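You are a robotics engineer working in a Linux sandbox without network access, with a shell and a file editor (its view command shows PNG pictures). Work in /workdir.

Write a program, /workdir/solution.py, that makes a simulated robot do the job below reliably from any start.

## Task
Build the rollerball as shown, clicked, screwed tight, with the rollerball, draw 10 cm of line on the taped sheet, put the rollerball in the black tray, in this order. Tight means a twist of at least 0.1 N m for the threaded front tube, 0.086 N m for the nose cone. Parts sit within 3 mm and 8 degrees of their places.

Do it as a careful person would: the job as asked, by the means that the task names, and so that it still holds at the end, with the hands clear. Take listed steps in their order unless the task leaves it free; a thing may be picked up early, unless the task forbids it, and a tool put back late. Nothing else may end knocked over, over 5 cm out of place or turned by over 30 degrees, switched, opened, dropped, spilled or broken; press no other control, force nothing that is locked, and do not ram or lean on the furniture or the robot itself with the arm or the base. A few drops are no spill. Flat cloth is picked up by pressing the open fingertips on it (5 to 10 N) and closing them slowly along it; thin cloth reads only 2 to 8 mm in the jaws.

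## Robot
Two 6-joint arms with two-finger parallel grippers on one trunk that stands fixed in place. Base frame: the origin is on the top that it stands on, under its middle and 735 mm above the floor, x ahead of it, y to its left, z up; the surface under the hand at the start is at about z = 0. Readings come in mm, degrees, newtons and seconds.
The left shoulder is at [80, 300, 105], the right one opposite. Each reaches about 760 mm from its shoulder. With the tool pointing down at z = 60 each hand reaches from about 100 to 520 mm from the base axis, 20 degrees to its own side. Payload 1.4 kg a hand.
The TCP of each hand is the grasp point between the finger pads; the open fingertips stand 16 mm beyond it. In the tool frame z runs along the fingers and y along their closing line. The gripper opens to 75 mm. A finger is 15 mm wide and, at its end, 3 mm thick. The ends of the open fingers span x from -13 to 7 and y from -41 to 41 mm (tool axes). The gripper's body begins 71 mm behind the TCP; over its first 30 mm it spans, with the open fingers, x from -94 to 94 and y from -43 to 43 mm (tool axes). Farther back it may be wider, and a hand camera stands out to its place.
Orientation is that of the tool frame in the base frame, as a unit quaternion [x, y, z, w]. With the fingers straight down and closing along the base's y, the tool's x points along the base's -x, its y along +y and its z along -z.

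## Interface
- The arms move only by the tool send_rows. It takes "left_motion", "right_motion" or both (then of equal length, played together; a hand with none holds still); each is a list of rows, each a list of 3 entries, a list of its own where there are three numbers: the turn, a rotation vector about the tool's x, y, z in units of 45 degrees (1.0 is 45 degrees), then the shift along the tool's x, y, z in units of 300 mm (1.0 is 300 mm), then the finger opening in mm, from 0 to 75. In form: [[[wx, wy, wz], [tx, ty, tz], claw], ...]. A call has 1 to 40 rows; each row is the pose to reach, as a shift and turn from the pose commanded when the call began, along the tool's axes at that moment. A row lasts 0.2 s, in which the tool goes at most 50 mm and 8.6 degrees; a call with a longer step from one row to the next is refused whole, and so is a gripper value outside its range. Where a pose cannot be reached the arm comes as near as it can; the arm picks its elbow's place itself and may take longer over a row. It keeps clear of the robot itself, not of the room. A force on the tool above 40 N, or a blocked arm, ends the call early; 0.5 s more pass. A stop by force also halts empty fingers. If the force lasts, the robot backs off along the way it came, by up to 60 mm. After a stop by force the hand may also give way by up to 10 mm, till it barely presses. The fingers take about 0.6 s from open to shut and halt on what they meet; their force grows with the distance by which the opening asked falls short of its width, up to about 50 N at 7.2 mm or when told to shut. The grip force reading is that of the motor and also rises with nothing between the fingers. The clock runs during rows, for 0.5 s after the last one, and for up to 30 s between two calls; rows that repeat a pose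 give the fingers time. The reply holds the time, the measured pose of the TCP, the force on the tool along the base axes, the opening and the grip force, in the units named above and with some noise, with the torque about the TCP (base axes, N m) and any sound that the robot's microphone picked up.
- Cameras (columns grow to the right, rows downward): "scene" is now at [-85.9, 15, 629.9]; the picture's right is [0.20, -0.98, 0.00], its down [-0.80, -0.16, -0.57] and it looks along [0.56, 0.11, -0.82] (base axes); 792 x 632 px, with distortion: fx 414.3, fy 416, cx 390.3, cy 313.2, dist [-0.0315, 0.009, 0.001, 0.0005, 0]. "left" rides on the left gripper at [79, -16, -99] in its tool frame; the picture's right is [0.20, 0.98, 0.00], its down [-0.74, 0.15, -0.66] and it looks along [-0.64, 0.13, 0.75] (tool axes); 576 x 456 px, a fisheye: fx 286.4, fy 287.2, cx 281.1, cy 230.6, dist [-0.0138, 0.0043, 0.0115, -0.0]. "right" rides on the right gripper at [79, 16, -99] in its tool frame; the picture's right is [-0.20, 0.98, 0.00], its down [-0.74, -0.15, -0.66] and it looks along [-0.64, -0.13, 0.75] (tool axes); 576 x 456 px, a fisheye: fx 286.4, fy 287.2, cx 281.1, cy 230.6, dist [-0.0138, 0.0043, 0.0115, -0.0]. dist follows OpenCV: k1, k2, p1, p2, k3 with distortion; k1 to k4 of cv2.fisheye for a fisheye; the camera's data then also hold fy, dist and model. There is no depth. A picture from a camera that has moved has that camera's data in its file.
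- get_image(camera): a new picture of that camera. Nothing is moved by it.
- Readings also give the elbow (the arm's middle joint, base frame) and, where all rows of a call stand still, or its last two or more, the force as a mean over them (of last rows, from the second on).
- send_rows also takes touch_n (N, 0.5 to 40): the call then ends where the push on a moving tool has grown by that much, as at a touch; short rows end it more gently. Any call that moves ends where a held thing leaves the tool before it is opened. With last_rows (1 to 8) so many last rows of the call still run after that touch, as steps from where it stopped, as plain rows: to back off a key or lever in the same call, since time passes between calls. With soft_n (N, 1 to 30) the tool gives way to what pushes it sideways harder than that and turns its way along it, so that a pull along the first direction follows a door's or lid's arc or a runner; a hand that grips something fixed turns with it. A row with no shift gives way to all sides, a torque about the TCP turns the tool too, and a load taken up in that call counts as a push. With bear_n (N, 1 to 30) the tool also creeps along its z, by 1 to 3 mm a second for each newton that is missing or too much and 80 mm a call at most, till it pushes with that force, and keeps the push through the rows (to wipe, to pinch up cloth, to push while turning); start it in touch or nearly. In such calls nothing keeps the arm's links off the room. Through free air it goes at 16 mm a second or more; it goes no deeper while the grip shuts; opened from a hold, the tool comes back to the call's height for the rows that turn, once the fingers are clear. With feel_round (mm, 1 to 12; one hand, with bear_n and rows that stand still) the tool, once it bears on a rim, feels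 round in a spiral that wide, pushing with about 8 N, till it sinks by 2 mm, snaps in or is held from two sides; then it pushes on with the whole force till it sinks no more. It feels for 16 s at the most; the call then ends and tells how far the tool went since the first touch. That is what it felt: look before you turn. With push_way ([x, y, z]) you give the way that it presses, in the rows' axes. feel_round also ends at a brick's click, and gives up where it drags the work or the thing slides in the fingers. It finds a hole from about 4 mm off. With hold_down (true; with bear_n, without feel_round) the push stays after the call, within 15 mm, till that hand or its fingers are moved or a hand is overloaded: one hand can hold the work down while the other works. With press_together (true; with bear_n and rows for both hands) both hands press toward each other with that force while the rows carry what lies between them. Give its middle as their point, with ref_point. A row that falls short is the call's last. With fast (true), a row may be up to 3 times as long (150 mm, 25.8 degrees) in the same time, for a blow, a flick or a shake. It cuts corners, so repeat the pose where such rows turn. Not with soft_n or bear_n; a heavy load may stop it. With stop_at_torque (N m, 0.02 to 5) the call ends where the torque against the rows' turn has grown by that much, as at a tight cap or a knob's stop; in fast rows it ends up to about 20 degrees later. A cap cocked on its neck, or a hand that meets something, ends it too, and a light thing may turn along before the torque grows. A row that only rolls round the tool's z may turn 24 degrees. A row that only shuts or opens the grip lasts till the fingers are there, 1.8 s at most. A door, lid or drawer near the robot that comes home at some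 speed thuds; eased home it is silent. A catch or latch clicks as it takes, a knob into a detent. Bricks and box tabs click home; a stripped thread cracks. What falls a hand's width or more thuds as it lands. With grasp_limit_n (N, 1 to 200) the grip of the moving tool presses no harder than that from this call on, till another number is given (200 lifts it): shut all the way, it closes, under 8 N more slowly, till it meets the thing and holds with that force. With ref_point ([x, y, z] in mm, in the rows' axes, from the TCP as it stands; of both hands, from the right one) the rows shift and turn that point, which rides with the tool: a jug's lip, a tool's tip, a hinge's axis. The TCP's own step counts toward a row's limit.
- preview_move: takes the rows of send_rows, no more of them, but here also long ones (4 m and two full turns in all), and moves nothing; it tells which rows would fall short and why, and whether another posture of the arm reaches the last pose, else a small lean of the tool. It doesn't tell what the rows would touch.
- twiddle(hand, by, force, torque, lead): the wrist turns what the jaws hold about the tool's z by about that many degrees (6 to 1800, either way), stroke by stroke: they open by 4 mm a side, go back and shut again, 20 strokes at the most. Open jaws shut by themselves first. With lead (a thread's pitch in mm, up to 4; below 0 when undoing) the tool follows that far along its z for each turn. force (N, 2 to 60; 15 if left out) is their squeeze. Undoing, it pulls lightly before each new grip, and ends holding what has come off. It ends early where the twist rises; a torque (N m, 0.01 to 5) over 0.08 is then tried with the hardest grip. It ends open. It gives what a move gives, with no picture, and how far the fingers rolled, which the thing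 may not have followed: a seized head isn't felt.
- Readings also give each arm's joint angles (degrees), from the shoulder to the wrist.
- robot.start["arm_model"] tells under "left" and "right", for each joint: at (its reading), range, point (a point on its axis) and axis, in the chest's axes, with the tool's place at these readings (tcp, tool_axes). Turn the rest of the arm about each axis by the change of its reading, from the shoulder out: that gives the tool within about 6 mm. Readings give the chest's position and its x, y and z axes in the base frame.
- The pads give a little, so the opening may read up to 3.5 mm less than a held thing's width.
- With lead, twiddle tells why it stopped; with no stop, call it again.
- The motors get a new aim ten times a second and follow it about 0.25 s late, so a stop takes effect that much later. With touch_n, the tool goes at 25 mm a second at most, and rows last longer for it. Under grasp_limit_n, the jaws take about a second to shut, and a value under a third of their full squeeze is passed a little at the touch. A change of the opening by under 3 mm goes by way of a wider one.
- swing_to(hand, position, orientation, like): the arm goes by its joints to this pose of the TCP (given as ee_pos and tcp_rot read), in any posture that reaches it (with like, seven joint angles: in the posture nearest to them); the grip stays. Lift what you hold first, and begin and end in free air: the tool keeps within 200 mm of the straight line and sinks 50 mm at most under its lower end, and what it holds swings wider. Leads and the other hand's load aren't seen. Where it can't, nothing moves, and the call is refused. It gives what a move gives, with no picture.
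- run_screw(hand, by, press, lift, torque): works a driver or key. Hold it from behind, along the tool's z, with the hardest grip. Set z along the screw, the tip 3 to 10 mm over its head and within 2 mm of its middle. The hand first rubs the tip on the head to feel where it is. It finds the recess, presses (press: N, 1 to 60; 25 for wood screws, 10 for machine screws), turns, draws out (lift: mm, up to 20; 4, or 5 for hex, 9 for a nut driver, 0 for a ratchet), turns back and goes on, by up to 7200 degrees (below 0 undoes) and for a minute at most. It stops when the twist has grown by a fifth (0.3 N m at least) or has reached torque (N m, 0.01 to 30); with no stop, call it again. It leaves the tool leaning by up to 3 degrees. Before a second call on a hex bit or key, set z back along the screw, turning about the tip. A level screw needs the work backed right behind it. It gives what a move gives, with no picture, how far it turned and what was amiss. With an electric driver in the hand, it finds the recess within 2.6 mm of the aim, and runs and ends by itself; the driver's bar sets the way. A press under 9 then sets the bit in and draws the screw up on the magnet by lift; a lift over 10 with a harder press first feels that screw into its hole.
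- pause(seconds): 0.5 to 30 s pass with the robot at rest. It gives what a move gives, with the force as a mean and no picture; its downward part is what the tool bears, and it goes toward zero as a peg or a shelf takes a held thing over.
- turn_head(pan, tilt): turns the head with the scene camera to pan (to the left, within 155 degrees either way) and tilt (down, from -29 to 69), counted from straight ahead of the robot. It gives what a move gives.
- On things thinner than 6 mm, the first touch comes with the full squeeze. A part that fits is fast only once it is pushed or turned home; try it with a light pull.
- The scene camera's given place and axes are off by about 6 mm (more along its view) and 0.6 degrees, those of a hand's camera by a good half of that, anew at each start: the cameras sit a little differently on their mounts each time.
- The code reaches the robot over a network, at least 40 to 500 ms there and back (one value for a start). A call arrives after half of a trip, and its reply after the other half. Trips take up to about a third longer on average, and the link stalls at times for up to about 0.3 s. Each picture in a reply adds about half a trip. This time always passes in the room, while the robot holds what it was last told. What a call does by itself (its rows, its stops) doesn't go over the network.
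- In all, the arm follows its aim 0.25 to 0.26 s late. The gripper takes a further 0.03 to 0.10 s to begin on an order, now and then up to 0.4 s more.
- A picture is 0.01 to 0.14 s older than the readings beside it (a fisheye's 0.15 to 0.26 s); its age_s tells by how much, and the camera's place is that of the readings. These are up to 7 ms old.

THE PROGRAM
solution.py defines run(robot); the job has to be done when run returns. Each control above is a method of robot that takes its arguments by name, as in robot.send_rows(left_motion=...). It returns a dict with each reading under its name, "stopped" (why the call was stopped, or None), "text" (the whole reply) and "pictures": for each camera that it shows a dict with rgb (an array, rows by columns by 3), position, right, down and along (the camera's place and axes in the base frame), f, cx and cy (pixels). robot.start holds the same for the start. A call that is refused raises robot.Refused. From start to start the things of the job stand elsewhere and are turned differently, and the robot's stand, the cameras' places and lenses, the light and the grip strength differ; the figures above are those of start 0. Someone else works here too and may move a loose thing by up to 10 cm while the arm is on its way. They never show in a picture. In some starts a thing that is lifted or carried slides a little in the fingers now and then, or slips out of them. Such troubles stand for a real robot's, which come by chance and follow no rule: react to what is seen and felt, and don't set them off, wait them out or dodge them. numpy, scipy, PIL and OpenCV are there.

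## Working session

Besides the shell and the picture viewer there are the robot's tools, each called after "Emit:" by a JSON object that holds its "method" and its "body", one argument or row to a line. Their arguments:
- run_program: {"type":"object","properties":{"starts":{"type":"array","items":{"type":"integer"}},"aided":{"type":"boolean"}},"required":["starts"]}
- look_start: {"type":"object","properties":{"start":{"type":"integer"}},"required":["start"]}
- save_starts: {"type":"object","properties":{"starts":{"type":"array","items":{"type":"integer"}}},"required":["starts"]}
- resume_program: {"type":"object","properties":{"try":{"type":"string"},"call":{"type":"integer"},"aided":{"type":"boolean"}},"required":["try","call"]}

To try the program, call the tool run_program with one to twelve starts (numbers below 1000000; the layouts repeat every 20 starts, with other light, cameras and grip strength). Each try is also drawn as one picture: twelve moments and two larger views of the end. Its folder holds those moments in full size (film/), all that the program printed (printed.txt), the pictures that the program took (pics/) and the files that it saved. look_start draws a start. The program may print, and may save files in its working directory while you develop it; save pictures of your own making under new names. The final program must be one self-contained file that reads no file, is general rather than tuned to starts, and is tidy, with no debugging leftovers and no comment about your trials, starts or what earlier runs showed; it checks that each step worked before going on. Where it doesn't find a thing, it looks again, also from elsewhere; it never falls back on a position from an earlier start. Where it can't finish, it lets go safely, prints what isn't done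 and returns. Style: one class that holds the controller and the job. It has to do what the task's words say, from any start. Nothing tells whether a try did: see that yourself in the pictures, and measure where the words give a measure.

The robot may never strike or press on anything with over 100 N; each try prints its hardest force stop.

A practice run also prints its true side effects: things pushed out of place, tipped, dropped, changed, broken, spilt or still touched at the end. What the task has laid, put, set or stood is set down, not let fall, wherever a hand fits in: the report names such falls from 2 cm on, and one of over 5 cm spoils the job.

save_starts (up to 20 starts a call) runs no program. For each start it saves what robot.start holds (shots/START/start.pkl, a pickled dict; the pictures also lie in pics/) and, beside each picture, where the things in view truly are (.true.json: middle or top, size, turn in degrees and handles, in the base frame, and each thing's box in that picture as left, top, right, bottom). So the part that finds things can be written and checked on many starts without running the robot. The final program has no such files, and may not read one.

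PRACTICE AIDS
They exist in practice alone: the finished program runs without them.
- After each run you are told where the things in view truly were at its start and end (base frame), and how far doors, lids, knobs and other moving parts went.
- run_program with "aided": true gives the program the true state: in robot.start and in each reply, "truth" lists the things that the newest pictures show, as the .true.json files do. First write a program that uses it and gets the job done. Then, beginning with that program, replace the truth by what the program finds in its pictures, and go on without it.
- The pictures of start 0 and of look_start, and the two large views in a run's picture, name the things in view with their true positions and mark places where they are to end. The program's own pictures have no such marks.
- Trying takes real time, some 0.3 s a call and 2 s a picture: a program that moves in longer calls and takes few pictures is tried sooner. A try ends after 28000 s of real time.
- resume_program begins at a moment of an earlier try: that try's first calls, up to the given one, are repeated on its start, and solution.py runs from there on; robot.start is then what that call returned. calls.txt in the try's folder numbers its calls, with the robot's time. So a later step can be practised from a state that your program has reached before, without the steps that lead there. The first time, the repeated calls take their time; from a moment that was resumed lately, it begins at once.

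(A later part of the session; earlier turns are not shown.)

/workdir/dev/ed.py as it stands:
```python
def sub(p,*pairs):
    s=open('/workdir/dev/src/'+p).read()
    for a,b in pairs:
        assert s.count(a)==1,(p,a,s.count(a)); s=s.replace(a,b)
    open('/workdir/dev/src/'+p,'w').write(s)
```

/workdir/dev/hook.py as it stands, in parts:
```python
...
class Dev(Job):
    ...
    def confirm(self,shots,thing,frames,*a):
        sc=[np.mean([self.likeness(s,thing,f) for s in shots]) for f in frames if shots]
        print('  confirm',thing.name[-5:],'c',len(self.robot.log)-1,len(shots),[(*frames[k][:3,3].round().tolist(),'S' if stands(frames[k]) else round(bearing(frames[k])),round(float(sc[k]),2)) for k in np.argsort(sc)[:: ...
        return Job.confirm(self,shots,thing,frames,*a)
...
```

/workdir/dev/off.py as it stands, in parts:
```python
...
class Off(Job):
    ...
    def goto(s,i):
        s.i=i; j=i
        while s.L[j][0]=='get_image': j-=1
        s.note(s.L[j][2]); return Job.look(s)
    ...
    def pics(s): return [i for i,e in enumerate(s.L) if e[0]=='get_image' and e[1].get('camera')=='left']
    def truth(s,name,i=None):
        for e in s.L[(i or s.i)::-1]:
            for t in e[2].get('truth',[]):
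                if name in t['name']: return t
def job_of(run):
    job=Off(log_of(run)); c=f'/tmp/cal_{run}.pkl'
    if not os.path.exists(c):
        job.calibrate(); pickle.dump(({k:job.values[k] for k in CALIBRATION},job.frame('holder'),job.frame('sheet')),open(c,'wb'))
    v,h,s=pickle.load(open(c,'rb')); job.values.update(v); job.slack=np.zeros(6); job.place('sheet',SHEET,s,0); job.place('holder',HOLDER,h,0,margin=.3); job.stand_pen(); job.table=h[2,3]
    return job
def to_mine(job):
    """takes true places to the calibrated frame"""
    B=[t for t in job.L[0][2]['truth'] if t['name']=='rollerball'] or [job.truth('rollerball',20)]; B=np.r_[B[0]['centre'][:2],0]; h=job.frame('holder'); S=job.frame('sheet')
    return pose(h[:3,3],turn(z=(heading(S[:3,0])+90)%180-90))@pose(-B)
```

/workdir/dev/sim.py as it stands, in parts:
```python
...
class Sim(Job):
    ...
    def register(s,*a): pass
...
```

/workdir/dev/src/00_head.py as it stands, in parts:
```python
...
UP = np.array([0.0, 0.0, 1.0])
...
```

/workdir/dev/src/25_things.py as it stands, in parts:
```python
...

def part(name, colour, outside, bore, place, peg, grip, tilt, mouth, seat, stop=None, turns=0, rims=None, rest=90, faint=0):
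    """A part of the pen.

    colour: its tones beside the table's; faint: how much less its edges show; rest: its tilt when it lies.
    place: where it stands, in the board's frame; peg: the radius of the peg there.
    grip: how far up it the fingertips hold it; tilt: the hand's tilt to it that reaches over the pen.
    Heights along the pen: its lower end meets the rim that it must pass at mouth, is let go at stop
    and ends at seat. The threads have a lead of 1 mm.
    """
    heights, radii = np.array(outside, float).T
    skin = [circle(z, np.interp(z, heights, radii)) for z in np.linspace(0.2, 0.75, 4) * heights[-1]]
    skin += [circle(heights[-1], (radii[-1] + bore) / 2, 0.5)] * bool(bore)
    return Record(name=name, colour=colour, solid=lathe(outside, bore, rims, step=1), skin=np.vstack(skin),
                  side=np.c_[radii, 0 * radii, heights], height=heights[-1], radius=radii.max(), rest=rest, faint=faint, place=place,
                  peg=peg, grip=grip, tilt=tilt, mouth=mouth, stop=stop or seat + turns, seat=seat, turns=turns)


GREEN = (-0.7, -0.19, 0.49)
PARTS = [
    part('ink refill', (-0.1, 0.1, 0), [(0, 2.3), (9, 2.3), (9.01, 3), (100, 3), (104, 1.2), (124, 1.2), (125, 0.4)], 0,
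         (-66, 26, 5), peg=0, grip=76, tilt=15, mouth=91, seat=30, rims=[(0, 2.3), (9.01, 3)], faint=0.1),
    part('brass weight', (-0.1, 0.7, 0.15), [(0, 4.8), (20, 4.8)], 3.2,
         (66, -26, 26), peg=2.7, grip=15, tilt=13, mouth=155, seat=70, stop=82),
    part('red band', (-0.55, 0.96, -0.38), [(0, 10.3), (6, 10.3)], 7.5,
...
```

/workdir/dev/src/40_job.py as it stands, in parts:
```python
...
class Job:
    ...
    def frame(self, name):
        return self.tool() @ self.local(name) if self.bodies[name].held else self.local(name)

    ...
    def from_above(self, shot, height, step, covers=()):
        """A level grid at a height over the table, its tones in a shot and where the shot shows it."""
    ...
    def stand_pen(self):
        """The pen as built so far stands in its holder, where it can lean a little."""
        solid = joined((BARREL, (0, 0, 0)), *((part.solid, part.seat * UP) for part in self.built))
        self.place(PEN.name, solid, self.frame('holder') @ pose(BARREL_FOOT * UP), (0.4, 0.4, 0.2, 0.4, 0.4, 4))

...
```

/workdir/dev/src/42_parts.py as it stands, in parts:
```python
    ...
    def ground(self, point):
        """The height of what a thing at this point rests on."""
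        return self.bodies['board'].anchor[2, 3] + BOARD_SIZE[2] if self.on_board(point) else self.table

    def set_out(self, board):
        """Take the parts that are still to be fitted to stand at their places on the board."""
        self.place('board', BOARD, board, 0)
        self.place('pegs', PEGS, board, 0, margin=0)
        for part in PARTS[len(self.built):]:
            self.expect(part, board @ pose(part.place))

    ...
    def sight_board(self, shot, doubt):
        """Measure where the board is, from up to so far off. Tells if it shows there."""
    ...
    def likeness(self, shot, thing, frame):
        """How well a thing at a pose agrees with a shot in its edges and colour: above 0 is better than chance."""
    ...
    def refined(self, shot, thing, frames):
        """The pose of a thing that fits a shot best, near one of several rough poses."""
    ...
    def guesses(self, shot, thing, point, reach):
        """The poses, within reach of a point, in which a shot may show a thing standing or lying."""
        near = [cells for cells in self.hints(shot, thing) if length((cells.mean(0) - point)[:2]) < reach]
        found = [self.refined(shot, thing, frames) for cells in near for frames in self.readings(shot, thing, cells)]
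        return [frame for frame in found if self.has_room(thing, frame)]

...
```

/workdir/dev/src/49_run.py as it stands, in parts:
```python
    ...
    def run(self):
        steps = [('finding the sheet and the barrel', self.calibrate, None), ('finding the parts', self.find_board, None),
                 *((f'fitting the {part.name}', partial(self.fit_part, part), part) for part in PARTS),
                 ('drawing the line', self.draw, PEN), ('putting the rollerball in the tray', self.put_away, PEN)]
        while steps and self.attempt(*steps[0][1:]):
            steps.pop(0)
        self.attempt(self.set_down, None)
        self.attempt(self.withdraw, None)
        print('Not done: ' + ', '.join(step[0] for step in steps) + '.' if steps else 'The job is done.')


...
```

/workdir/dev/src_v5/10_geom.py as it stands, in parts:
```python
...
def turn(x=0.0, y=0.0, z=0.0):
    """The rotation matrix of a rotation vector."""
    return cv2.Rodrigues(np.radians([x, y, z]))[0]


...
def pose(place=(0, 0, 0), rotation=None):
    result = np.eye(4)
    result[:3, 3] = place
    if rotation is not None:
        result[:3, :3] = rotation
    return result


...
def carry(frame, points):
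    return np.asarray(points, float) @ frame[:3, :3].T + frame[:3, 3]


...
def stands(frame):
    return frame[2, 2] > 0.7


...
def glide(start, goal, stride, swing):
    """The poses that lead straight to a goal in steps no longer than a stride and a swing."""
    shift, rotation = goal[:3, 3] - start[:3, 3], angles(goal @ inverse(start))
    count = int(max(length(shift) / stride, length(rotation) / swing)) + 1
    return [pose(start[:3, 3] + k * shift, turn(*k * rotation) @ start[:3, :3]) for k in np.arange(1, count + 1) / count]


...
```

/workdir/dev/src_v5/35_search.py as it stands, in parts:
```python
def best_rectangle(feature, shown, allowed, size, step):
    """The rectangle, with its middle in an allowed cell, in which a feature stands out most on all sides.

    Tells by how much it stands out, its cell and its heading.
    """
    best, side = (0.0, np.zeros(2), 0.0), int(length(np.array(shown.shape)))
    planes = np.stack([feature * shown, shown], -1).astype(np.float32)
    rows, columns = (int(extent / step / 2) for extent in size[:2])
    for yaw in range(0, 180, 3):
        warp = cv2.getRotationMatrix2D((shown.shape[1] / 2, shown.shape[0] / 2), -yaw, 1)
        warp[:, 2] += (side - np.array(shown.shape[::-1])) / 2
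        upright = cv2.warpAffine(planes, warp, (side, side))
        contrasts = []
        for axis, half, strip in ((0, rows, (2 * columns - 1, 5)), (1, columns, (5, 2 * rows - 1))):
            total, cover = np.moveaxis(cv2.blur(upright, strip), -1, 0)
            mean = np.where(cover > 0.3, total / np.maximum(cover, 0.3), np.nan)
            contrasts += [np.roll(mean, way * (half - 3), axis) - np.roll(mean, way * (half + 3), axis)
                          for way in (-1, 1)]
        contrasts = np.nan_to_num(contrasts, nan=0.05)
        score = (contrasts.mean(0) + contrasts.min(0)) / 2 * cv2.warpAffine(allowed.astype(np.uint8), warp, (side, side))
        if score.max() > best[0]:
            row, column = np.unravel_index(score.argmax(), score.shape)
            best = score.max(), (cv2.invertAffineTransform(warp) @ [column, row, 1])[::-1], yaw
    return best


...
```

```bash
cd /workdir/dev; cp -r src src_v6; cat > e1.py <<'EOF'
from ed import sub
sub('10_geom.py',("""    return [pose(start[:3, 3] + k * shift, turn(*k * rotation) @ start[:3, :3]) for k in np.arange(1, count + 1) / count]
""","""    return [pose(start[:3, 3] + share * shift, turn(*share * rotation) @ start[:3, :3])
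            for share in np.arange(1, count + 1) / count]
"""))
sub('25_things.py',("""def part(name, colour, outside, bore, place, peg, grip, tilt, mouth, seat, stop=None, turns=0, rims=None, rest=90, faint=0):
""","""def part(name, colour, outside, bore, place, peg, grip, tilt, mouth, seat,
         stop=None, turns=0, rims=None, rest=90, faint=0):
"""),("""                  side=np.c_[radii, 0 * radii, heights], height=heights[-1], radius=radii.max(), rest=rest, faint=faint, place=place,
                  peg=peg, grip=grip, tilt=tilt, mouth=mouth, stop=stop or seat + turns, seat=seat, turns=turns)
""","""                  side=np.c_[radii, 0 * radii, heights], height=heights[-1], radius=radii.max(), rest=rest,
                  faint=faint, place=place, peg=peg, grip=grip, tilt=tilt, mouth=mouth, stop=stop or seat + turns,
                  seat=seat, turns=turns)
"""))
sub('35_search.py',("""        score = (contrasts.mean(0) + contrasts.min(0)) / 2 * cv2.warpAffine(allowed.astype(np.uint8), warp, (side, side))
""","""        score = (contrasts.mean(0) + contrasts.min(0)) / 2
        score *= cv2.warpAffine(allowed.astype(np.uint8), warp, (side, side))
"""))
sub('49_run.py',("""        steps = [('finding the sheet and the barrel', self.calibrate, None), ('finding the parts', self.find_board, None),
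""","""        steps = [('finding the sheet and the barrel', self.calibrate, None),
                 ('finding the parts', self.find_board, None),
"""))
EOF
python3 e1.py; awk 'length>120{print FILENAME":"FNR}' src/*.py; ./mk.sh; python3 -m pyflakes ../solution.py 2>&1 | head; cat off.py; cat t43.py; cat y8.py; ls /workdir/runs | tail -15
```

```text
python3.13: No module named pyflakes
"""offline access to logged runs: job_of(run) is calibrated from the log; shot_of(job,i) is the picture of call i"""
import glob,pickle,os,sys,numpy as np
exec(compile(''.join(open(f).read() for f in sorted(glob.glob('/workdir/dev/src/*.py'))),'src','exec'))
from eng import draw,sheet
np.set_printoptions(precision=2,suppress=True,linewidth=200)
def log_of(run): return pickle.load(open(glob.glob(f'/workdir/runs/{run}')[0]+'/log.pkl','rb'))
class Off(Job):
    def __init__(s,L):
        s.L=L; s.i=0; Job.__init__(s,Record(start=L[0][2],get_image=lambda camera:s.L[s.i][2]))
    def goto(s,i):
        s.i=i; j=i
        while s.L[j][0]=='get_image': j-=1
        s.note(s.L[j][2]); return Job.look(s)
    def look(s):
        i=s.i+1
        while s.L[i][0]!='get_image': i+=1
        return s.goto(i)
    def travel(s,*a): pass
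    rise=travel
    def pics(s): return [i for i,e in enumerate(s.L) if e[0]=='get_image' and e[1].get('camera')=='left']
    def truth(s,name,i=None):
        for e in s.L[(i or s.i)::-1]:
            for t in e[2].get('truth',[]):
                if name in t['name']: return t
def job_of(run):
    job=Off(log_of(run)); c=f'/tmp/cal_{run}.pkl'
    if not os.path.exists(c):
        job.calibrate(); pickle.dump(({k:job.values[k] for k in CALIBRATION},job.frame('holder'),job.frame('sheet')),open(c,'wb'))
    v,h,s=pickle.load(open(c,'rb')); job.values.update(v); job.slack=np.zeros(6); job.place('sheet',SHEET,s,0); job.place('holder',HOLDER,h,0,margin=.3); job.stand_pen(); job.table=h[2,3]
    return job
def to_mine(job):
    """takes true places to the calibrated frame"""
    B=[t for t in job.L[0][2]['truth'] if t['name']=='rollerball'] or [job.truth('rollerball',20)]; B=np.r_[B[0]['centre'][:2],0]; h=job.frame('holder'); S=job.frame('sheet')
    return pose(h[:3,3],turn(z=(heading(S[:3,0])+90)%180-90))@pose(-B)
from off import *
run='037_start614'; job=job_of(run); M=to_mine(job); P=job.pics(); b=job.truth('board',P[11]); job.built=PARTS[:5]; job.stand_pen(); job.set_out(pose((*carry(M,b['centre'])[:2],job.table),turn(z=b['yaw']))); job.sight_board(job.goto(P[11]),20)
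t=PARTS[5]; ims=[]
for i in (307,311):
    s=job.goto(i); job.register(s,['board']); job.from_above(s,0,3)
    for c in job.hints(s,t):
        if length(c.mean(0)[:2]-(274,271))<40: print(i,c.mean(0),len(c),len(job.readings(s,t,c)))
    h=job.has_room; job.has_room=lambda t,f:(print('room',f[:3,3],h(t,f)),h(t,f))[1]
    print(job.guesses(s,t,np.array([274,271,27.]),22)); del job.has_room
    im=cv2.resize(s.image[...,::-1].astype(np.uint8),None,fx=1.5,fy=1.5)
    for n in('board','pegs'):
        for u in job.outline(s,n).pixels: cv2.circle(im,tuple(np.int32(u*1.5+.5)),1,(0,0,255),-1)
    ims.append(im[::-1,::-1])
cv2.imwrite('/workdir/v/a.png',np.hstack(ims))
import random,inspect
def MAIN(job):
    rnd=random.Random(str(job.robot.start['left_ee_pos'])+str(job.robot.start['left_contact_force']))
    things=PARTS+[PEN]; plan={t.name:rnd.choice(['mid','mid','lift','over']) for t in rnd.sample(things,3)}
    print('NOTE plan',plan)
    send=job.send
    def drop():
        t=job.load; print('NOTE drop',t.name,plan.pop(t.name),job.frame(t.name)[:3,3].round())
        z=[[0,0,0],[0,0,0]]
        job.robot.send_rows(left_motion=[z+[2*t.radius+12]]*3); job.robot.send_rows(left_motion=[[[0,0,0],[0,0,-.01],2*t.radius+12]]*2); job.command([np.eye(4)]*3)
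    def send2(poses,**o):
        fn=[f.function for f in inspect.stack(0)]; w=plan.get(job.load.name) if job.load else None
        if w=='mid' and 'travel' in fn and len(poses)>2: send(poses[:len(poses)//2]); drop()
        r=send(poses,**o)
        if w=='lift' and 'pick' in fn: drop()
        if w=='over' and 'lower' in fn and ('put_on' in fn or 'stroke' in fn): drop()
        return r
    job.send=send2
    job.run()
036_start510
036_start512
036_start516
036_start518
036_start519
037_start600
037_start601
037_start603
037_start605
037_start606
037_start608
037_start613
037_start614
037_start617
037_start619
```

```bash
cd /workdir/dev; timeout 500 python3 sim.py "[7,16]" 2>&1 | tail -12; cat > t44.py <<'EOF'
from off import *
run='037_start614'; job=job_of(run); M=to_mine(job); P=job.pics(); b=job.truth('board',P[11]); job.built=PARTS[:5]; job.stand_pen(); job.set_out(pose((*carry(M,b['centre'])[:2],job.table),turn(z=b['yaw']))); job.sight_board(job.goto(P[11]),20)
t=PARTS[5]; shots=[]
for i in (307,311):
    s=job.goto(i); job.register(s,['board']); job.from_above(s,0,3); shots.append(s)
tr=job.truth('ring',311); print(tr['centre'],carry(M,tr['centre']),tr['tilt'])
spot=np.array([274,271,27.]); one=pose(spot*[1,1,0]+job.ground(spot)*UP)
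frames=[f for s in shots for f in (job.refined(s,t,[one]),*job.guesses(s,t,spot,22))]
for f in frames: print(f[:3,3],stands(f),[round(job.likeness(s,t,f),2) for s in shots])
print(job.confirm(shots,t,frames),job.frame(t.name)[:3,3])
EOF
timeout 300 python3 t44.py
```

```text
7 alib.calibrate#2 boardlooks4 traylooks5 overboard1 band.pick#34t0r-1 ball.pick#1t45 ball.lay#0r-4 pitch120 {}
16 alib.calibrate#1 boardlooks5 traylooks5 overboard1 pitch120 {}
[281.0, 270.0, 29.0] [272.88 269.67  29.03] 0
[269.8  272.44  23.16] True [np.float64(0.43), np.float64(0.48)]
[269.81 272.26  23.16] True [np.float64(0.42), np.float64(0.47)]
True [268.25 271.55  23.18]
```

Emit:
{"method": "run_program", "body": {
  "starts": [707,708,712,713,716,718,719,706,704,710,702,709],
  "aided": true
}}

```text
start 707: the program ran to its end; ended at 814 s after 431 calls; force stops 0; side effects: none; picture: runs/038_start707/film.png
truly, at the start (base frame, mm): brass balance weight middle [309.0, 268.0, 36.0], turned -102.0 degrees; red band middle [337.0, 397.0, 29.0], turned -102.0 degrees; black grip sleeve middle [369.0, 300.0, 39.0], turned -102.0 degrees; white ring middle [327.0, 354.0, 29.0], turned -102.0 degrees; ink refill middle [388.0, 386.0, 68.0], turned -102.0 degrees; threaded front tube middle [378.0, 343.0, 52.0], turned -102.0 degrees; nose cone middle [318.0, 311.0, 39.0], turned -102.0 degrees; rollerball middle [220.0, 110.0, 54.0], turned -90.0 degrees; taped sheet middle [240.0, -25.0, 0.0], its own corners [[152.0, 37.0, 0.0], [152.0, -87.0, 0.0], [328.0, -87.0, 0.0], [328.0, 37.0, 0.0]], 100% lying open; tray top [413.0, -5.0, 4.0], turned -96.0 degrees; flask cap middle [370.0, -310.0, 8.0], turned -90.0 degrees; pen parts board middle [348.0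, 327.0, 18.0], turned -102.0 degrees; square water flask middle [370.0, -380.0, 31.0], turned -90.0 degrees; leaflet middle [574.0, 198.0, 133.0], turned -90.0 degrees; medium blue brush middle [273.0, -202.0, 18.0], turned -90.0 degrees; mixing dish middle [370.0, -460.0, 9.0], turned -90.0 degrees
truly, at the end (base frame, mm): red band middle [416.0, -2.0, 14.0], turned 174.0 degrees; black grip sleeve middle [413.0, -31.0, 14.0], turned 175.0 degrees; white ring middle [411.0, -46.0, 13.0], turned 175.0 degrees; threaded front tube middle [413.0, -31.0, 14.0], turned -7.0 degrees; nose cone middle [409.0, -61.0, 14.0], turned -7.0 degrees; rollerball middle [419.0, 30.0, 14.0], turned 174.0 degrees; taped sheet middle [240.0, -25.0, 0.0], its own corners [[152.0, 37.0, 0.0], [152.0, -87.0, 0.0], [328.0, -88.0, 0.0], [328.0, 37.0, 0.0]], 100% lying open; tray top [413.0, -5.0, 4.0], turned -96.0 degrees; flask cap middle [370.0, -310.0, 8.0], turned -90.0 degrees; square water flask middle [370.0, -380.0, 31.0], turned -90.0 degrees; medium blue brush middle [273.0, -202.0, 18.0], turned -90.0 degrees; mixing dish middle [370.0, -460.0, 9.0], turned -90.0 degrees; leaflet middle [594.0, -395.0, 133.0], turned -90.0 degrees; thin red brush middle [273.0, -166.0, 17.0], turned -90.0 degrees; paint caddy middle [225.0, -390.0, 14.0], turned -90.0 degrees; brush rest middle [253.0, -165.0, 9.0], turned -90.0 degrees
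line 124
The job is done.
calls 432 pics 77 t 813.4 cpu 75 real 1915

start 708: the program ran to its end; ended at 684 s after 397 calls; force stops 0; side effects: none; picture: runs/038_start708/film.png
truly, at the start (base frame, mm): brass balance weight middle [318.0, 253.0, 36.0], turned -97.0 degrees; red band middle [334.0, 384.0, 29.0], turned -97.0 degrees; black grip sleeve middle [375.0, 290.0, 39.0], turned -97.0 degrees; white ring middle [329.0, 340.0, 29.0], turned -97.0 degrees; ink refill middle [386.0, 377.0, 68.0], turned -97.0 degrees; threaded front tube middle [380.0, 334.0, 52.0], turned -97.0 degrees; nose cone middle [323.0, 296.0, 39.0], turned -97.0 degrees; rollerball middle [220.0, 110.0, 54.0], turned -90.0 degrees; taped sheet middle [240.0, -25.0, 0.0], its own corners [[152.0, 37.0, 0.0], [152.0, -87.0, 0.0], [328.0, -87.0, 0.0], [328.0, 37.0, 0.0]], 100% lying open; tray top [399.0, 48.0, 4.0], turned -85.0 degrees; flask cap middle [370.0, -310.0, 8.0], turned -90.0 degrees; pen parts board middle [352.0, 315.0, 18.0], turned -97.0 degrees; square water flask middle [370.0, -380.0, 31.0], turned -90.0 degrees; medium blue brush middle [273.0, -202.0, 18.0], turned -90.0 degrees; mixing dish middle [370.0, -460.0, 9.0], turned -90.0 degrees; leaflet middle [594.0, -395.0, 133.0], turned -90.0 degrees
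truly, at the end (base frame, mm): red band middle [398.0, 49.0, 14.0], turned -174.0 degrees; black grip sleeve middle [400.0, 20.0, 14.0], turned -174.0 degrees; white ring middle [402.0, 5.0, 14.0], turned -174.0 degrees; threaded front tube middle [400.0, 21.0, 14.0], turned -174.0 degrees; nose cone middle [403.0, -10.0, 14.0], turned -174.0 degrees; rollerball middle [394.0, 81.0, 14.0], turned -174.0 degrees; taped sheet middle [240.0, -25.0, 1.0], its own corners [[152.0, 37.0, 0.0], [152.0, -87.0, 0.0], [328.0, -87.0, 0.0], [328.0, 37.0, 0.0]], 100% lying open; tray top [399.0, 48.0, 4.0], turned -85.0 degrees; flask cap middle [370.0, -310.0, 8.0], turned -90.0 degrees; square water flask middle [370.0, -380.0, 31.0], turned -90.0 degrees; medium blue brush middle [273.0, -202.0, 18.0], turned -90.0 degrees; mixing dish middle [370.0, -460.0, 9.0], turned -90.0 degrees; leaflet middle [594.0, -395.0, 133.0], turned -90.0 degrees; black tray middle [399.0, 48.0, 8.0], turned -85.0 degrees; thin red brush middle [273.0, -166.0, 17.0], turned -90.0 degrees; paint caddy middle [225.0, -390.0, 14.0], turned -90.0 degrees
line 118
The job is done.
calls 398 pics 67 t 684.0 cpu 65 real 1613

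start 712: the program ran to its end; ended at 784 s after 423 calls; force stops 0; side effects: none; picture: runs/038_start712/film.png
truly, at the start (base frame, mm): brass balance weight middle [281.0, 253.0, 36.0], turned -72.0 degrees; red band middle [240.0, 378.0, 29.0], turned -72.0 degrees; black grip sleeve middle [316.0, 311.0, 39.0], turned -72.0 degrees; white ring middle [253.0, 336.0, 29.0], turned -72.0 degrees; ink refill middle [289.0, 394.0, 68.0], turned -72.0 degrees; threaded front tube middle [303.0, 352.0, 52.0], turned -72.0 degrees; nose cone middle [267.0, 294.0, 39.0], turned -72.0 degrees; rollerball middle [220.0, 110.0, 54.0], turned -90.0 degrees; taped sheet middle [240.0, -25.0, 0.0], its own corners [[152.0, 37.0, 0.0], [152.0, -87.0, 0.0], [328.0, -87.0, 0.0], [328.0, 37.0, 0.0]], 100% lying open; tray top [422.0, 8.0, 4.0], turned -90.0 degrees; flask cap middle [370.0, -310.0, 8.0], turned -90.0 degrees; square water flask middle [370.0, -380.0, 31.0], turned -90.0 degrees; pen parts board middle [285.0, 323.0, 18.0], turned -72.0 degrees; medium blue brush middle [273.0, -202.0, 18.0], turned -90.0 degrees; mixing dish middle [370.0, -460.0, 9.0], turned -90.0 degrees; leaflet middle [594.0, -395.0, 133.0], turned -90.0 degrees
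truly, at the end (base frame, mm): red band middle [424.0, 6.0, 14.0], turned -179.0 degrees; black grip sleeve middle [424.0, -23.0, 14.0], turned -179.0 degrees; white ring middle [424.0, -38.0, 14.0], turned -179.0 degrees; threaded front tube middle [424.0, -22.0, 14.0], turned -179.0 degrees; nose cone middle [425.0, -53.0, 14.0], turned 0.0 degrees; rollerball middle [423.0, 39.0, 14.0], turned -179.0 degrees; taped sheet middle [240.0, -25.0, 0.0], its own corners [[152.0, 37.0, 0.0], [152.0, -87.0, 0.0], [328.0, -87.0, 0.0], [328.0, 37.0, 0.0]], 100% lying open; tray top [422.0, 8.0, 4.0], turned -90.0 degrees; flask cap middle [370.0, -310.0, 8.0], turned -90.0 degrees; square water flask middle [370.0, -380.0, 31.0], turned -90.0 degrees; medium blue brush middle [273.0, -202.0, 18.0], turned -90.0 degrees; mixing dish middle [370.0, -460.0, 9.0], turned -90.0 degrees; leaflet middle [594.0, -395.0, 133.0], turned -90.0 degrees; thin red brush middle [273.0, -166.0, 17.0], turned -90.0 degrees; paint caddy middle [225.0, -390.0, 14.0], turned -90.0 degrees; black tray middle [422.0, 8.0, 8.0], turned -90.0 degrees
line 122
The job is done.
calls 424 pics 79 t 783.4 cpu 74 real 1846

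start 713: the program ran to its end; ended at 902 s after 474 calls; force stops 0; side effects: none; picture: runs/038_start713/film.png
truly, at the start (base frame, mm): brass balance weight middle [343.0, 254.0, 36.0], turned -78.0 degrees; red band middle [315.0, 383.0, 29.0], turned -78.0 degrees; black grip sleeve middle [385.0, 308.0, 39.0], turned -78.0 degrees; white ring middle [324.0, 340.0, 29.0], turned -78.0 degrees; ink refill middle [366.0, 394.0, 68.0], turned -78.0 degrees; threaded front tube middle [375.0, 351.0, 52.0], turned -78.0 degrees; nose cone middle [270.0, 227.0, 7.0], turned -47.0 degrees; rollerball middle [220.0, 110.0, 54.0], turned -90.0 degrees; taped sheet middle [240.0, -25.0, 0.0], its own corners [[152.0, 37.0, 0.0], [152.0, -87.0, 0.0], [328.0, -87.0, 0.0], [328.0, 37.0, 0.0]], 100% lying open; tray top [372.0, 58.0, 4.0], turned -91.0 degrees; flask cap middle [370.0, -310.0, 8.0], turned -90.0 degrees; pen parts board middle [355.0, 324.0, 18.0], turned -78.0 degrees; square water flask middle [370.0, -380.0, 31.0], turned -90.0 degrees; leaflet middle [557.0, 186.0, 133.0], turned -85.0 degrees; medium blue brush middle [273.0, -202.0, 18.0], turned -90.0 degrees; mixing dish middle [370.0, -460.0, 9.0], turned -90.0 degrees
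truly, at the end (base frame, mm): red band middle [369.0, 60.0, 15.0], turned 179.0 degrees; black grip sleeve middle [368.0, 32.0, 15.0], turned 179.0 degrees; white ring middle [368.0, 16.0, 14.0], turned 179.0 degrees; ink refill middle [369.0, 46.0, 14.0], turned -1.0 degrees; threaded front tube middle [369.0, 32.0, 14.0], turned -1.0 degrees; nose cone middle [368.0, 1.0, 14.0], turned 179.0 degrees; rollerball middle [370.0, 93.0, 14.0], turned 179.0 degrees; taped sheet middle [240.0, -25.0, 0.0], its own corners [[152.0, 37.0, 0.0], [152.0, -87.0, 0.0], [328.0, -87.0, 0.0], [328.0, 37.0, 0.0]], 100% lying open; tray top [372.0, 58.0, 4.0], turned -91.0 degrees; flask cap middle [370.0, -310.0, 8.0], turned -90.0 degrees; square water flask middle [370.0, -380.0, 31.0], turned -90.0 degrees; medium blue brush middle [273.0, -202.0, 18.0], turned -90.0 degrees; black tray middle [372.0, 58.0, 8.0], turned -91.0 degrees; mixing dish middle [370.0, -460.0, 9.0], turned -90.0 degrees; leaflet middle [594.0, -395.0, 133.0], turned -90.0 degrees; thin red brush middle [273.0, -166.0, 17.0], turned -90.0 degrees
Trouble: the nose cone is not where it was expected.
NOTE recover nose cone c 263 fit 67 
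NOTE  -> [281. 227.   5.] -137 ([270.0, 227.0, 7.0], 106, -47.0)
Trouble: the nose cone slipped from the fingers.
NOTE recover nose cone c 326 fit 144 
NOTE  -> [231. -42.  13.] S ([223.0, -41.0, 13.0], 0, -56.0)
line 124
The job is done.
calls 475 pics 86 t 901.9 cpu 114 real 2037

start 716: the program ran to its end; ended at 720 s after 420 calls; force stops 0; side effects: none; picture: runs/038_start716/film.png
truly, at the start (base frame, mm): brass balance weight middle [317.0, 194.0, 36.0], turned -66.0 degrees; red band middle [265.0, 315.0, 29.0], turned -66.0 degrees; black grip sleeve middle [347.0, 255.0, 39.0], turned -66.0 degrees; white ring middle [282.0, 274.0, 29.0], turned -66.0 degrees; ink refill middle [312.0, 335.0, 68.0], turned -66.0 degrees; threaded front tube middle [330.0, 295.0, 52.0], turned -66.0 degrees; nose cone middle [312.0, 228.0, 39.0], turned 56.0 degrees; rollerball middle [270.0, 110.0, 54.0], turned -90.0 degrees; taped sheet middle [290.0, -25.0, 0.0], its own corners [[202.0, 37.0, 0.0], [202.0, -87.0, 0.0], [378.0, -87.0, 0.0], [378.0, 37.0, 0.0]], 100% lying open; tray top [450.0, 8.0, 4.0], turned -88.0 degrees; flask cap middle [420.0, -310.0, 8.0], turned -90.0 degrees; square water flask middle [420.0, -380.0, 31.0], turned -90.0 degrees; pen parts board middle [315.0, 265.0, 18.0], turned -66.0 degrees; medium blue brush middle [323.0, -202.0, 18.0], turned -90.0 degrees; paint caddy middle [275.0, -390.0, 14.0], turned -90.0 degrees; thin red brush middle [323.0, -166.0, 17.0], turned -90.0 degrees
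truly, at the end (base frame, mm): red band middle [449.0, 15.0, 14.0], turned 178.0 degrees; black grip sleeve middle [448.0, -13.0, 14.0], turned 178.0 degrees; white ring middle [447.0, -29.0, 14.0], turned 178.0 degrees; threaded front tube middle [448.0, -13.0, 14.0], turned 178.0 degrees; nose cone middle [447.0, -44.0, 14.0], turned 178.0 degrees; rollerball middle [450.0, 48.0, 14.0], turned 178.0 degrees; taped sheet middle [290.0, -25.0, 0.0], its own corners [[202.0, 37.0, 0.0], [202.0, -87.0, 0.0], [378.0, -87.0, 0.0], [378.0, 37.0, 0.0]], 100% lying open; tray top [450.0, 7.0, 4.0], turned -88.0 degrees; flask cap middle [420.0, -310.0, 8.0], turned -90.0 degrees; square water flask middle [420.0, -380.0, 31.0], turned -90.0 degrees; medium blue brush middle [323.0, -202.0, 18.0], turned -90.0 degrees; paint caddy middle [275.0, -390.0, 14.0], turned -90.0 degrees; thin red brush middle [323.0, -166.0, 17.0], turned -90.0 degrees; mixing dish middle [420.0, -460.0, 9.0], turned -90.0 degrees; brush rest middle [303.0, -165.0, 9.0], turned -90.0 degrees; thick black brush middle [323.0, -130.0, 19.0], turned -90.0 degrees
line 124
The job is done.
calls 421 pics 78 t 720.4 cpu 74 real 1769

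start 718: the program ran to its end; ended at 754 s after 438 calls; force stops 0; side effects: none; picture: runs/038_start718/film.png
truly, at the start (base frame, mm): brass balance weight middle [332.0, 330.0, 36.0], turned -56.0 degrees; red band middle [259.0, 439.0, 29.0], turned -56.0 degrees; black grip sleeve middle [351.0, 395.0, 39.0], turned -56.0 degrees; white ring middle [298.0, 400.0, 29.0], turned -88.0 degrees; ink refill middle [302.0, 468.0, 68.0], turned -56.0 degrees; threaded front tube middle [327.0, 432.0, 52.0], turned -56.0 degrees; nose cone middle [308.0, 366.0, 39.0], turned -56.0 degrees; rollerball middle [270.0, 210.0, 54.0], turned -90.0 degrees; taped sheet middle [290.0, 75.0, 0.0], its own corners [[202.0, 137.0, 0.0], [202.0, 13.0, 0.0], [378.0, 13.0, 0.0], [378.0, 137.0, 0.0]], 100% lying open; tray top [456.0, 161.0, 4.0], turned -79.0 degrees; square water flask middle [420.0, -280.0, 31.0], turned -90.0 degrees; mixing dish middle [420.0, -360.0, 9.0], turned -90.0 degrees; flask cap middle [420.0, -210.0, 8.0], turned -90.0 degrees; paint caddy middle [275.0, -290.0, 14.0], turned -90.0 degrees; pen parts board middle [317.0, 399.0, 18.0], turned -56.0 degrees; black tray middle [456.0, 161.0, 8.0], turned -79.0 degrees
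truly, at the end (base frame, mm): red band middle [456.0, 155.0, 14.0], turned -169.0 degrees; black grip sleeve middle [462.0, 127.0, 14.0], turned -169.0 degrees; white ring middle [465.0, 111.0, 14.0], turned -169.0 degrees; threaded front tube middle [462.0, 127.0, 14.0], turned -169.0 degrees; nose cone middle [468.0, 97.0, 14.0], turned -169.0 degrees; rollerball middle [450.0, 187.0, 14.0], turned -169.0 degrees; taped sheet middle [290.0, 75.0, 0.0], its own corners [[202.0, 137.0, 0.0], [202.0, 13.0, 0.0], [378.0, 13.0, 0.0], [378.0, 137.0, 0.0]], 100% lying open; tray top [456.0, 161.0, 4.0], turned -79.0 degrees; square water flask middle [420.0, -280.0, 31.0], turned -90.0 degrees; mixing dish middle [420.0, -360.0, 9.0], turned -90.0 degrees; flask cap middle [420.0, -210.0, 8.0], turned -90.0 degrees; paint caddy middle [275.0, -290.0, 14.0], turned -90.0 degrees; black tray middle [456.0, 161.0, 8.0], turned -79.0 degrees; medium blue brush middle [327.0, -106.0, 18.0], turned -90.0 degrees; leaflet middle [644.0, -295.0, 133.0], turned -90.0 degrees; leaflet middle [633.0, 234.0, 133.0], turned -92.0 degrees
Trouble: the white ring is not where it was expected.
NOTE recover white ring c 249 fit 62 
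NOTE  -> [309. 401.  25.] S ([298.0, 402.0, 29.0], 0, -89.0)
line 122
The job is done.
calls 439 pics 81 t 754.0 cpu 92 real 1673

start 719: the program ran to its end; ended at 615 s after 366 calls; force stops 0; side effects: none; picture: runs/038_start719/film.png
truly, at the start (base frame, mm): brass balance weight middle [177.0, 444.0, 36.0], turned -124.0 degrees; red band middle [251.0, 554.0, 29.0], turned -124.0 degrees; black grip sleeve middle [244.0, 452.0, 39.0], turned -124.0 degrees; white ring middle [226.0, 517.0, 29.0], turned -124.0 degrees; ink refill middle [294.0, 524.0, 68.0], turned -124.0 degrees; threaded front tube middle [269.0, 488.0, 52.0], turned -124.0 degrees; nose cone middle [201.0, 481.0, 39.0], turned -124.0 degrees; rollerball middle [270.0, 360.0, 54.0], turned -90.0 degrees; taped sheet middle [290.0, 225.0, 0.0], its own corners [[202.0, 287.0, 0.0], [202.0, 163.0, 0.0], [378.0, 163.0, 0.0], [378.0, 287.0, 0.0]], 100% lying open; tray top [458.0, 268.0, 4.0], turned -88.0 degrees; mixing dish middle [420.0, -210.0, 9.0], turned -90.0 degrees; pen parts board middle [235.0, 484.0, 18.0], turned -124.0 degrees; square water flask middle [420.0, -130.0, 31.0], turned -90.0 degrees; paint caddy middle [275.0, -140.0, 14.0], turned -90.0 degrees; flask cap middle [420.0, -60.0, 8.0], turned -90.0 degrees; leaflet middle [644.0, -145.0, 133.0], turned -90.0 degrees
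truly, at the end (base frame, mm): red band middle [456.0, 256.0, 14.0], turned -178.0 degrees; black grip sleeve middle [457.0, 227.0, 15.0], turned -178.0 degrees; white ring middle [458.0, 211.0, 14.0], turned -178.0 degrees; threaded front tube middle [457.0, 227.0, 14.0], turned 1.0 degrees; nose cone middle [458.0, 196.0, 14.0], turned 2.0 degrees; rollerball middle [455.0, 288.0, 14.0], turned -178.0 degrees; taped sheet middle [290.0, 225.0, 0.0], its own corners [[202.0, 287.0, 0.0], [202.0, 163.0, 0.0], [378.0, 163.0, 0.0], [378.0, 287.0, 0.0]], 100% lying open; tray top [458.0, 268.0, 4.0], turned -88.0 degrees; mixing dish middle [420.0, -210.0, 9.0], turned -90.0 degrees; square water flask middle [420.0, -130.0, 31.0], turned -90.0 degrees; black tray middle [458.0, 268.0, 8.0], turned -88.0 degrees; paint caddy middle [275.0, -140.0, 14.0], turned -90.0 degrees; leaflet middle [621.0, 397.0, 133.0], turned -93.0 degrees; flask cap middle [420.0, -60.0, 8.0], turned -90.0 degrees; pen parts board middle [235.0, 484.0, 18.0], turned -124.0 degrees; leaflet middle [644.0, -145.0, 133.0], turned -90.0 degrees
line 122
The job is done.
calls 367 pics 67 t 614.8 cpu 61 real 1450

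start 706: the program ran to its end; ended at 720 s after 380 calls; force stops 0; side effects: none; picture: runs/038_start706/film.png
truly, at the start (base frame, mm): brass balance weight middle [256.0, 262.0, 36.0], turned -119.0 degrees; red band middle [321.0, 377.0, 29.0], turned -119.0 degrees; black grip sleeve middle [323.0, 275.0, 39.0], turned -119.0 degrees; white ring middle [299.0, 339.0, 29.0], turned -119.0 degrees; ink refill middle [366.0, 351.0, 68.0], turned -119.0 degrees; threaded front tube middle [344.0, 313.0, 52.0], turned -119.0 degrees; nose cone middle [277.0, 300.0, 39.0], turned -119.0 degrees; rollerball middle [270.0, 110.0, 54.0], turned -90.0 degrees; taped sheet middle [290.0, -25.0, 0.0], its own corners [[202.0, 37.0, 0.0], [202.0, -87.0, 0.0], [378.0, -87.0, 0.0], [378.0, 37.0, 0.0]], 100% lying open; tray top [470.0, -32.0, 4.0], turned -92.0 degrees; flask cap middle [420.0, -310.0, 8.0], turned -90.0 degrees; square water flask middle [420.0, -380.0, 31.0], turned -90.0 degrees; pen parts board middle [311.0, 307.0, 18.0], turned -119.0 degrees; medium blue brush middle [323.0, -202.0, 18.0], turned -90.0 degrees; paint caddy middle [275.0, -390.0, 14.0], turned -90.0 degrees; thin red brush middle [323.0, -166.0, 17.0], turned -90.0 degrees
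truly, at the end (base frame, mm): red band middle [470.0, -35.0, 14.0], turned 178.0 degrees; black grip sleeve middle [469.0, -64.0, 14.0], turned 178.0 degrees; white ring middle [468.0, -80.0, 14.0], turned 178.0 degrees; threaded front tube middle [469.0, -64.0, 14.0], turned -3.0 degrees; nose cone middle [468.0, -95.0, 14.0], turned -3.0 degrees; rollerball middle [472.0, -3.0, 14.0], turned 178.0 degrees; taped sheet middle [290.0, -25.0, 0.0], its own corners [[202.0, 37.0, 0.0], [202.0, -87.0, 0.0], [378.0, -87.0, 0.0], [378.0, 37.0, 0.0]], 100% lying open; tray top [470.0, -32.0, 4.0], turned -92.0 degrees; flask cap middle [420.0, -310.0, 8.0], turned -90.0 degrees; square water flask middle [420.0, -380.0, 31.0], turned -90.0 degrees; medium blue brush middle [323.0, -202.0, 18.0], turned -90.0 degrees; paint caddy middle [275.0, -390.0, 14.0], turned -90.0 degrees; thin red brush middle [323.0, -166.0, 17.0], turned -90.0 degrees; mixing dish middle [420.0, -460.0, 9.0], turned -90.0 degrees; brush rest middle [303.0, -165.0, 9.0], turned -90.0 degrees; thick black brush middle [323.0, -130.0, 19.0], turned -90.0 degrees
line 124
The job is done.
calls 381 pics 69 t 720.0 cpu 67 real 1683

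start 704: the program ran to its end; ended at 727 s after 401 calls; force stops 0; side effects: none; picture: runs/038_start704/film.png
truly, at the start (base frame, mm): brass balance weight middle [269.0, 351.0, 36.0], turned -55.0 degrees; red band middle [194.0, 460.0, 29.0], turned -55.0 degrees; black grip sleeve middle [287.0, 417.0, 39.0], turned -55.0 degrees; white ring middle [219.0, 424.0, 29.0], turned -55.0 degrees; ink refill middle [236.0, 490.0, 68.0], turned -55.0 degrees; threaded front tube middle [261.0, 453.0, 52.0], turned -55.0 degrees; nose cone middle [244.0, 388.0, 39.0], turned -55.0 degrees; rollerball middle [270.0, 210.0, 54.0], turned -90.0 degrees; taped sheet middle [290.0, 75.0, 0.0], its own corners [[202.0, 137.0, 0.0], [202.0, 13.0, 0.0], [378.0, 13.0, 0.0], [378.0, 137.0, 0.0]], 100% lying open; tray top [441.0, 240.0, 4.0], turned -104.0 degrees; square water flask middle [420.0, -280.0, 31.0], turned -90.0 degrees; mixing dish middle [420.0, -360.0, 9.0], turned -90.0 degrees; black tray middle [441.0, 240.0, 8.0], turned -104.0 degrees; flask cap middle [420.0, -210.0, 8.0], turned -90.0 degrees; paint caddy middle [275.0, -290.0, 14.0], turned -90.0 degrees; pen parts board middle [253.0, 420.0, 18.0], turned -55.0 degrees
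truly, at the end (base frame, mm): red band middle [439.0, 237.0, 15.0], turned 166.0 degrees; black grip sleeve middle [432.0, 209.0, 14.0], turned 166.0 degrees; white ring middle [428.0, 194.0, 15.0], turned 166.0 degrees; threaded front tube middle [432.0, 210.0, 14.0], turned 166.0 degrees; nose cone middle [424.0, 180.0, 14.0], turned 166.0 degrees; rollerball middle [447.0, 269.0, 14.0], turned 166.0 degrees; taped sheet middle [290.0, 75.0, 0.0], its own corners [[202.0, 137.0, 0.0], [202.0, 13.0, 0.0], [378.0, 13.0, 0.0], [378.0, 137.0, 0.0]], 100% lying open; tray top [441.0, 240.0, 4.0], turned -104.0 degrees; square water flask middle [420.0, -280.0, 31.0], turned -90.0 degrees; mixing dish middle [420.0, -360.0, 9.0], turned -90.0 degrees; flask cap middle [420.0, -210.0, 8.0], turned -90.0 degrees; paint caddy middle [275.0, -290.0, 14.0], turned -90.0 degrees; black tray middle [441.0, 240.0, 8.0], turned -104.0 degrees; medium blue brush middle [326.0, -106.0, 18.0], turned -90.0 degrees; leaflet middle [616.0, 218.0, 133.0], turned -90.0 degrees; leaflet middle [644.0, -295.0, 133.0], turned -90.0 degrees
line 124
The job is done.
calls 402 pics 80 t 726.6 cpu 82 real 1681

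start 710: the program ran to its end; ended at 706 s after 405 calls; force stops 0; side effects: none; picture: runs/038_start710/film.png
truly, at the start (base frame, mm): brass balance weight middle [240.0, 353.0, 36.0], turned -126.0 degrees; red band middle [319.0, 460.0, 29.0], turned -126.0 degrees; black grip sleeve middle [308.0, 358.0, 39.0], turned -126.0 degrees; white ring middle [293.0, 424.0, 29.0], turned -126.0 degrees; ink refill middle [361.0, 429.0, 68.0], turned -126.0 degrees; threaded front tube middle [334.0, 393.0, 52.0], turned -126.0 degrees; nose cone middle [266.0, 389.0, 39.0], turned -126.0 degrees; rollerball middle [270.0, 210.0, 54.0], turned -90.0 degrees; taped sheet middle [290.0, 75.0, 0.0], its own corners [[202.0, 137.0, 0.0], [202.0, 13.0, 0.0], [378.0, 13.0, 0.0], [378.0, 137.0, 0.0]], 100% lying open; tray top [479.0, 116.0, 4.0], turned -97.0 degrees; square water flask middle [420.0, -280.0, 31.0], turned -90.0 degrees; mixing dish middle [420.0, -360.0, 9.0], turned -90.0 degrees; flask cap middle [420.0, -210.0, 8.0], turned -90.0 degrees; paint caddy middle [275.0, -290.0, 14.0], turned -90.0 degrees; pen parts board middle [300.0, 391.0, 18.0], turned -126.0 degrees; black tray middle [479.0, 116.0, 8.0], turned -97.0 degrees
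truly, at the end (base frame, mm): red band middle [479.0, 113.0, 14.0], turned 173.0 degrees; black grip sleeve middle [475.0, 84.0, 15.0], turned 173.0 degrees; white ring middle [473.0, 69.0, 14.0], turned 173.0 degrees; threaded front tube middle [475.0, 84.0, 15.0], turned 173.0 degrees; nose cone middle [471.0, 54.0, 15.0], turned 173.0 degrees; rollerball middle [483.0, 145.0, 15.0], turned 173.0 degrees; taped sheet middle [290.0, 75.0, 0.0], its own corners [[202.0, 137.0, 0.0], [202.0, 13.0, 0.0], [378.0, 13.0, 0.0], [378.0, 137.0, 0.0]], 100% lying open; tray top [479.0, 116.0, 4.0], turned -97.0 degrees; square water flask middle [420.0, -280.0, 31.0], turned -90.0 degrees; mixing dish middle [420.0, -360.0, 9.0], turned -90.0 degrees; flask cap middle [420.0, -210.0, 8.0], turned -90.0 degrees; paint caddy middle [275.0, -290.0, 14.0], turned -90.0 degrees; black tray middle [479.0, 116.0, 8.0], turned -97.0 degrees; medium blue brush middle [326.0, -105.0, 19.0], turned -90.0 degrees; leaflet middle [644.0, -295.0, 133.0], turned -90.0 degrees; thin red brush middle [326.0, -68.0, 18.0], turned -90.0 degrees
line 122
The job is done.
calls 406 pics 67 t 705.4 cpu 62 real 1566

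start 702: the program ran to its end; ended at 784 s after 402 calls; force stops 0; side effects: none; picture: runs/038_start702/film.png
truly, at the start (base frame, mm): brass balance weight middle [232.0, 296.0, 36.0], turned -97.0 degrees; red band middle [249.0, 427.0, 29.0], turned -97.0 degrees; black grip sleeve middle [289.0, 333.0, 39.0], turned -97.0 degrees; white ring middle [243.0, 383.0, 29.0], turned -97.0 degrees; ink refill middle [300.0, 420.0, 68.0], turned -97.0 degrees; threaded front tube middle [295.0, 376.0, 52.0], turned -97.0 degrees; nose cone middle [238.0, 339.0, 39.0], turned -97.0 degrees; rollerball middle [270.0, 160.0, 54.0], turned -90.0 degrees; taped sheet middle [290.0, 25.0, 0.0], its own corners [[202.0, 87.0, 0.0], [202.0, -37.0, 0.0], [378.0, -37.0, 0.0], [378.0, 87.0, 0.0]], 100% lying open; tray top [435.0, 188.0, 4.0], turned -79.0 degrees; square water flask middle [420.0, -330.0, 31.0], turned -90.0 degrees; flask cap middle [420.0, -260.0, 8.0], turned -90.0 degrees; mixing dish middle [420.0, -410.0, 9.0], turned -90.0 degrees; black tray middle [435.0, 188.0, 8.0], turned -79.0 degrees; paint caddy middle [275.0, -340.0, 14.0], turned -90.0 degrees; pen parts board middle [266.0, 358.0, 18.0], turned -97.0 degrees
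truly, at the end (base frame, mm): red band middle [437.0, 184.0, 14.0], turned -169.0 degrees; black grip sleeve middle [442.0, 156.0, 14.0], turned -169.0 degrees; white ring middle [444.0, 140.0, 14.0], turned -169.0 degrees; threaded front tube middle [442.0, 156.0, 14.0], turned -170.0 degrees; nose cone middle [447.0, 126.0, 14.0], turned 12.0 degrees; rollerball middle [431.0, 216.0, 14.0], turned -169.0 degrees; taped sheet middle [290.0, 25.0, 0.0], its own corners [[202.0, 87.0, 0.0], [202.0, -37.0, 0.0], [378.0, -37.0, 0.0], [378.0, 87.0, 0.0]], 100% lying open; tray top [435.0, 188.0, 4.0], turned -79.0 degrees; square water flask middle [420.0, -330.0, 31.0], turned -90.0 degrees; flask cap middle [420.0, -260.0, 8.0], turned -90.0 degrees; mixing dish middle [420.0, -410.0, 9.0], turned -90.0 degrees; paint caddy middle [275.0, -340.0, 14.0], turned -90.0 degrees; black tray middle [435.0, 188.0, 8.0], turned -79.0 degrees; medium blue brush middle [323.0, -152.0, 18.0], turned -90.0 degrees; thin red brush middle [323.0, -116.0, 17.0], turned -90.0 degrees; brush rest middle [303.0, -115.0, 9.0], turned -90.0 degrees
line 126
The job is done.
calls 403 pics 70 t 783.5 cpu 70 real 1773

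start 709: the program ran to its end; ended at 730 s after 395 calls; force stops 0; side effects: none; picture: runs/038_start709/film.png
truly, at the start (base frame, mm): brass balance weight middle [262.0, 273.0, 36.0], turned -53.0 degrees; black grip sleeve middle [277.0, 339.0, 39.0], turned -53.0 degrees; white ring middle [209.0, 343.0, 29.0], turned -53.0 degrees; ink refill middle [224.0, 410.0, 68.0], turned -53.0 degrees; threaded front tube middle [251.0, 375.0, 52.0], turned -53.0 degrees; nose cone middle [235.0, 308.0, 39.0], turned -53.0 degrees; rollerball middle [270.0, 160.0, 54.0], turned -90.0 degrees; taped sheet middle [290.0, 25.0, 0.0], its own corners [[202.0, 87.0, 0.0], [202.0, -37.0, 0.0], [378.0, -37.0, 0.0], [378.0, 87.0, 0.0]], 100% lying open; tray top [427.0, 71.0, 4.0], turned -84.0 degrees; square water flask middle [420.0, -330.0, 31.0], turned -90.0 degrees; flask cap middle [420.0, -260.0, 8.0], turned -90.0 degrees; mixing dish middle [420.0, -410.0, 9.0], turned -90.0 degrees; paint caddy middle [275.0, -340.0, 14.0], turned -90.0 degrees; pen parts board middle [243.0, 341.0, 18.0], turned -53.0 degrees; medium blue brush middle [323.0, -152.0, 18.0], turned -90.0 degrees; thin red brush middle [323.0, -116.0, 17.0], turned -90.0 degrees
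truly, at the end (base frame, mm): red band middle [423.0, 72.0, 14.0], turned -174.0 degrees; black grip sleeve middle [426.0, 44.0, 14.0], turned -174.0 degrees; white ring middle [428.0, 28.0, 14.0], turned -174.0 degrees; threaded front tube middle [426.0, 44.0, 14.0], turned -174.0 degrees; nose cone middle [429.0, 13.0, 14.0], turned -174.0 degrees; rollerball middle [420.0, 105.0, 14.0], turned -174.0 degrees; taped sheet middle [290.0, 25.0, 0.0], its own corners [[202.0, 87.0, 0.0], [202.0, -37.0, 0.0], [378.0, -37.0, 0.0], [378.0, 87.0, 0.0]], 100% lying open; tray top [427.0, 71.0, 4.0], turned -84.0 degrees; square water flask middle [420.0, -330.0, 31.0], turned -90.0 degrees; flask cap middle [420.0, -260.0, 8.0], turned -90.0 degrees; mixing dish middle [420.0, -410.0, 9.0], turned -90.0 degrees; paint caddy middle [275.0, -340.0, 14.0], turned -90.0 degrees; medium blue brush middle [323.0, -152.0, 18.0], turned -90.0 degrees; black tray middle [427.0, 71.0, 8.0], turned -84.0 degrees; leaflet middle [598.0, 160.0, 133.0], turned -87.0 degrees; thin red brush middle [323.0, -116.0, 17.0], turned -90.0 degrees
line 124
The job is done.
calls 396 pics 64 t 729.6 cpu 63 real 1640
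```

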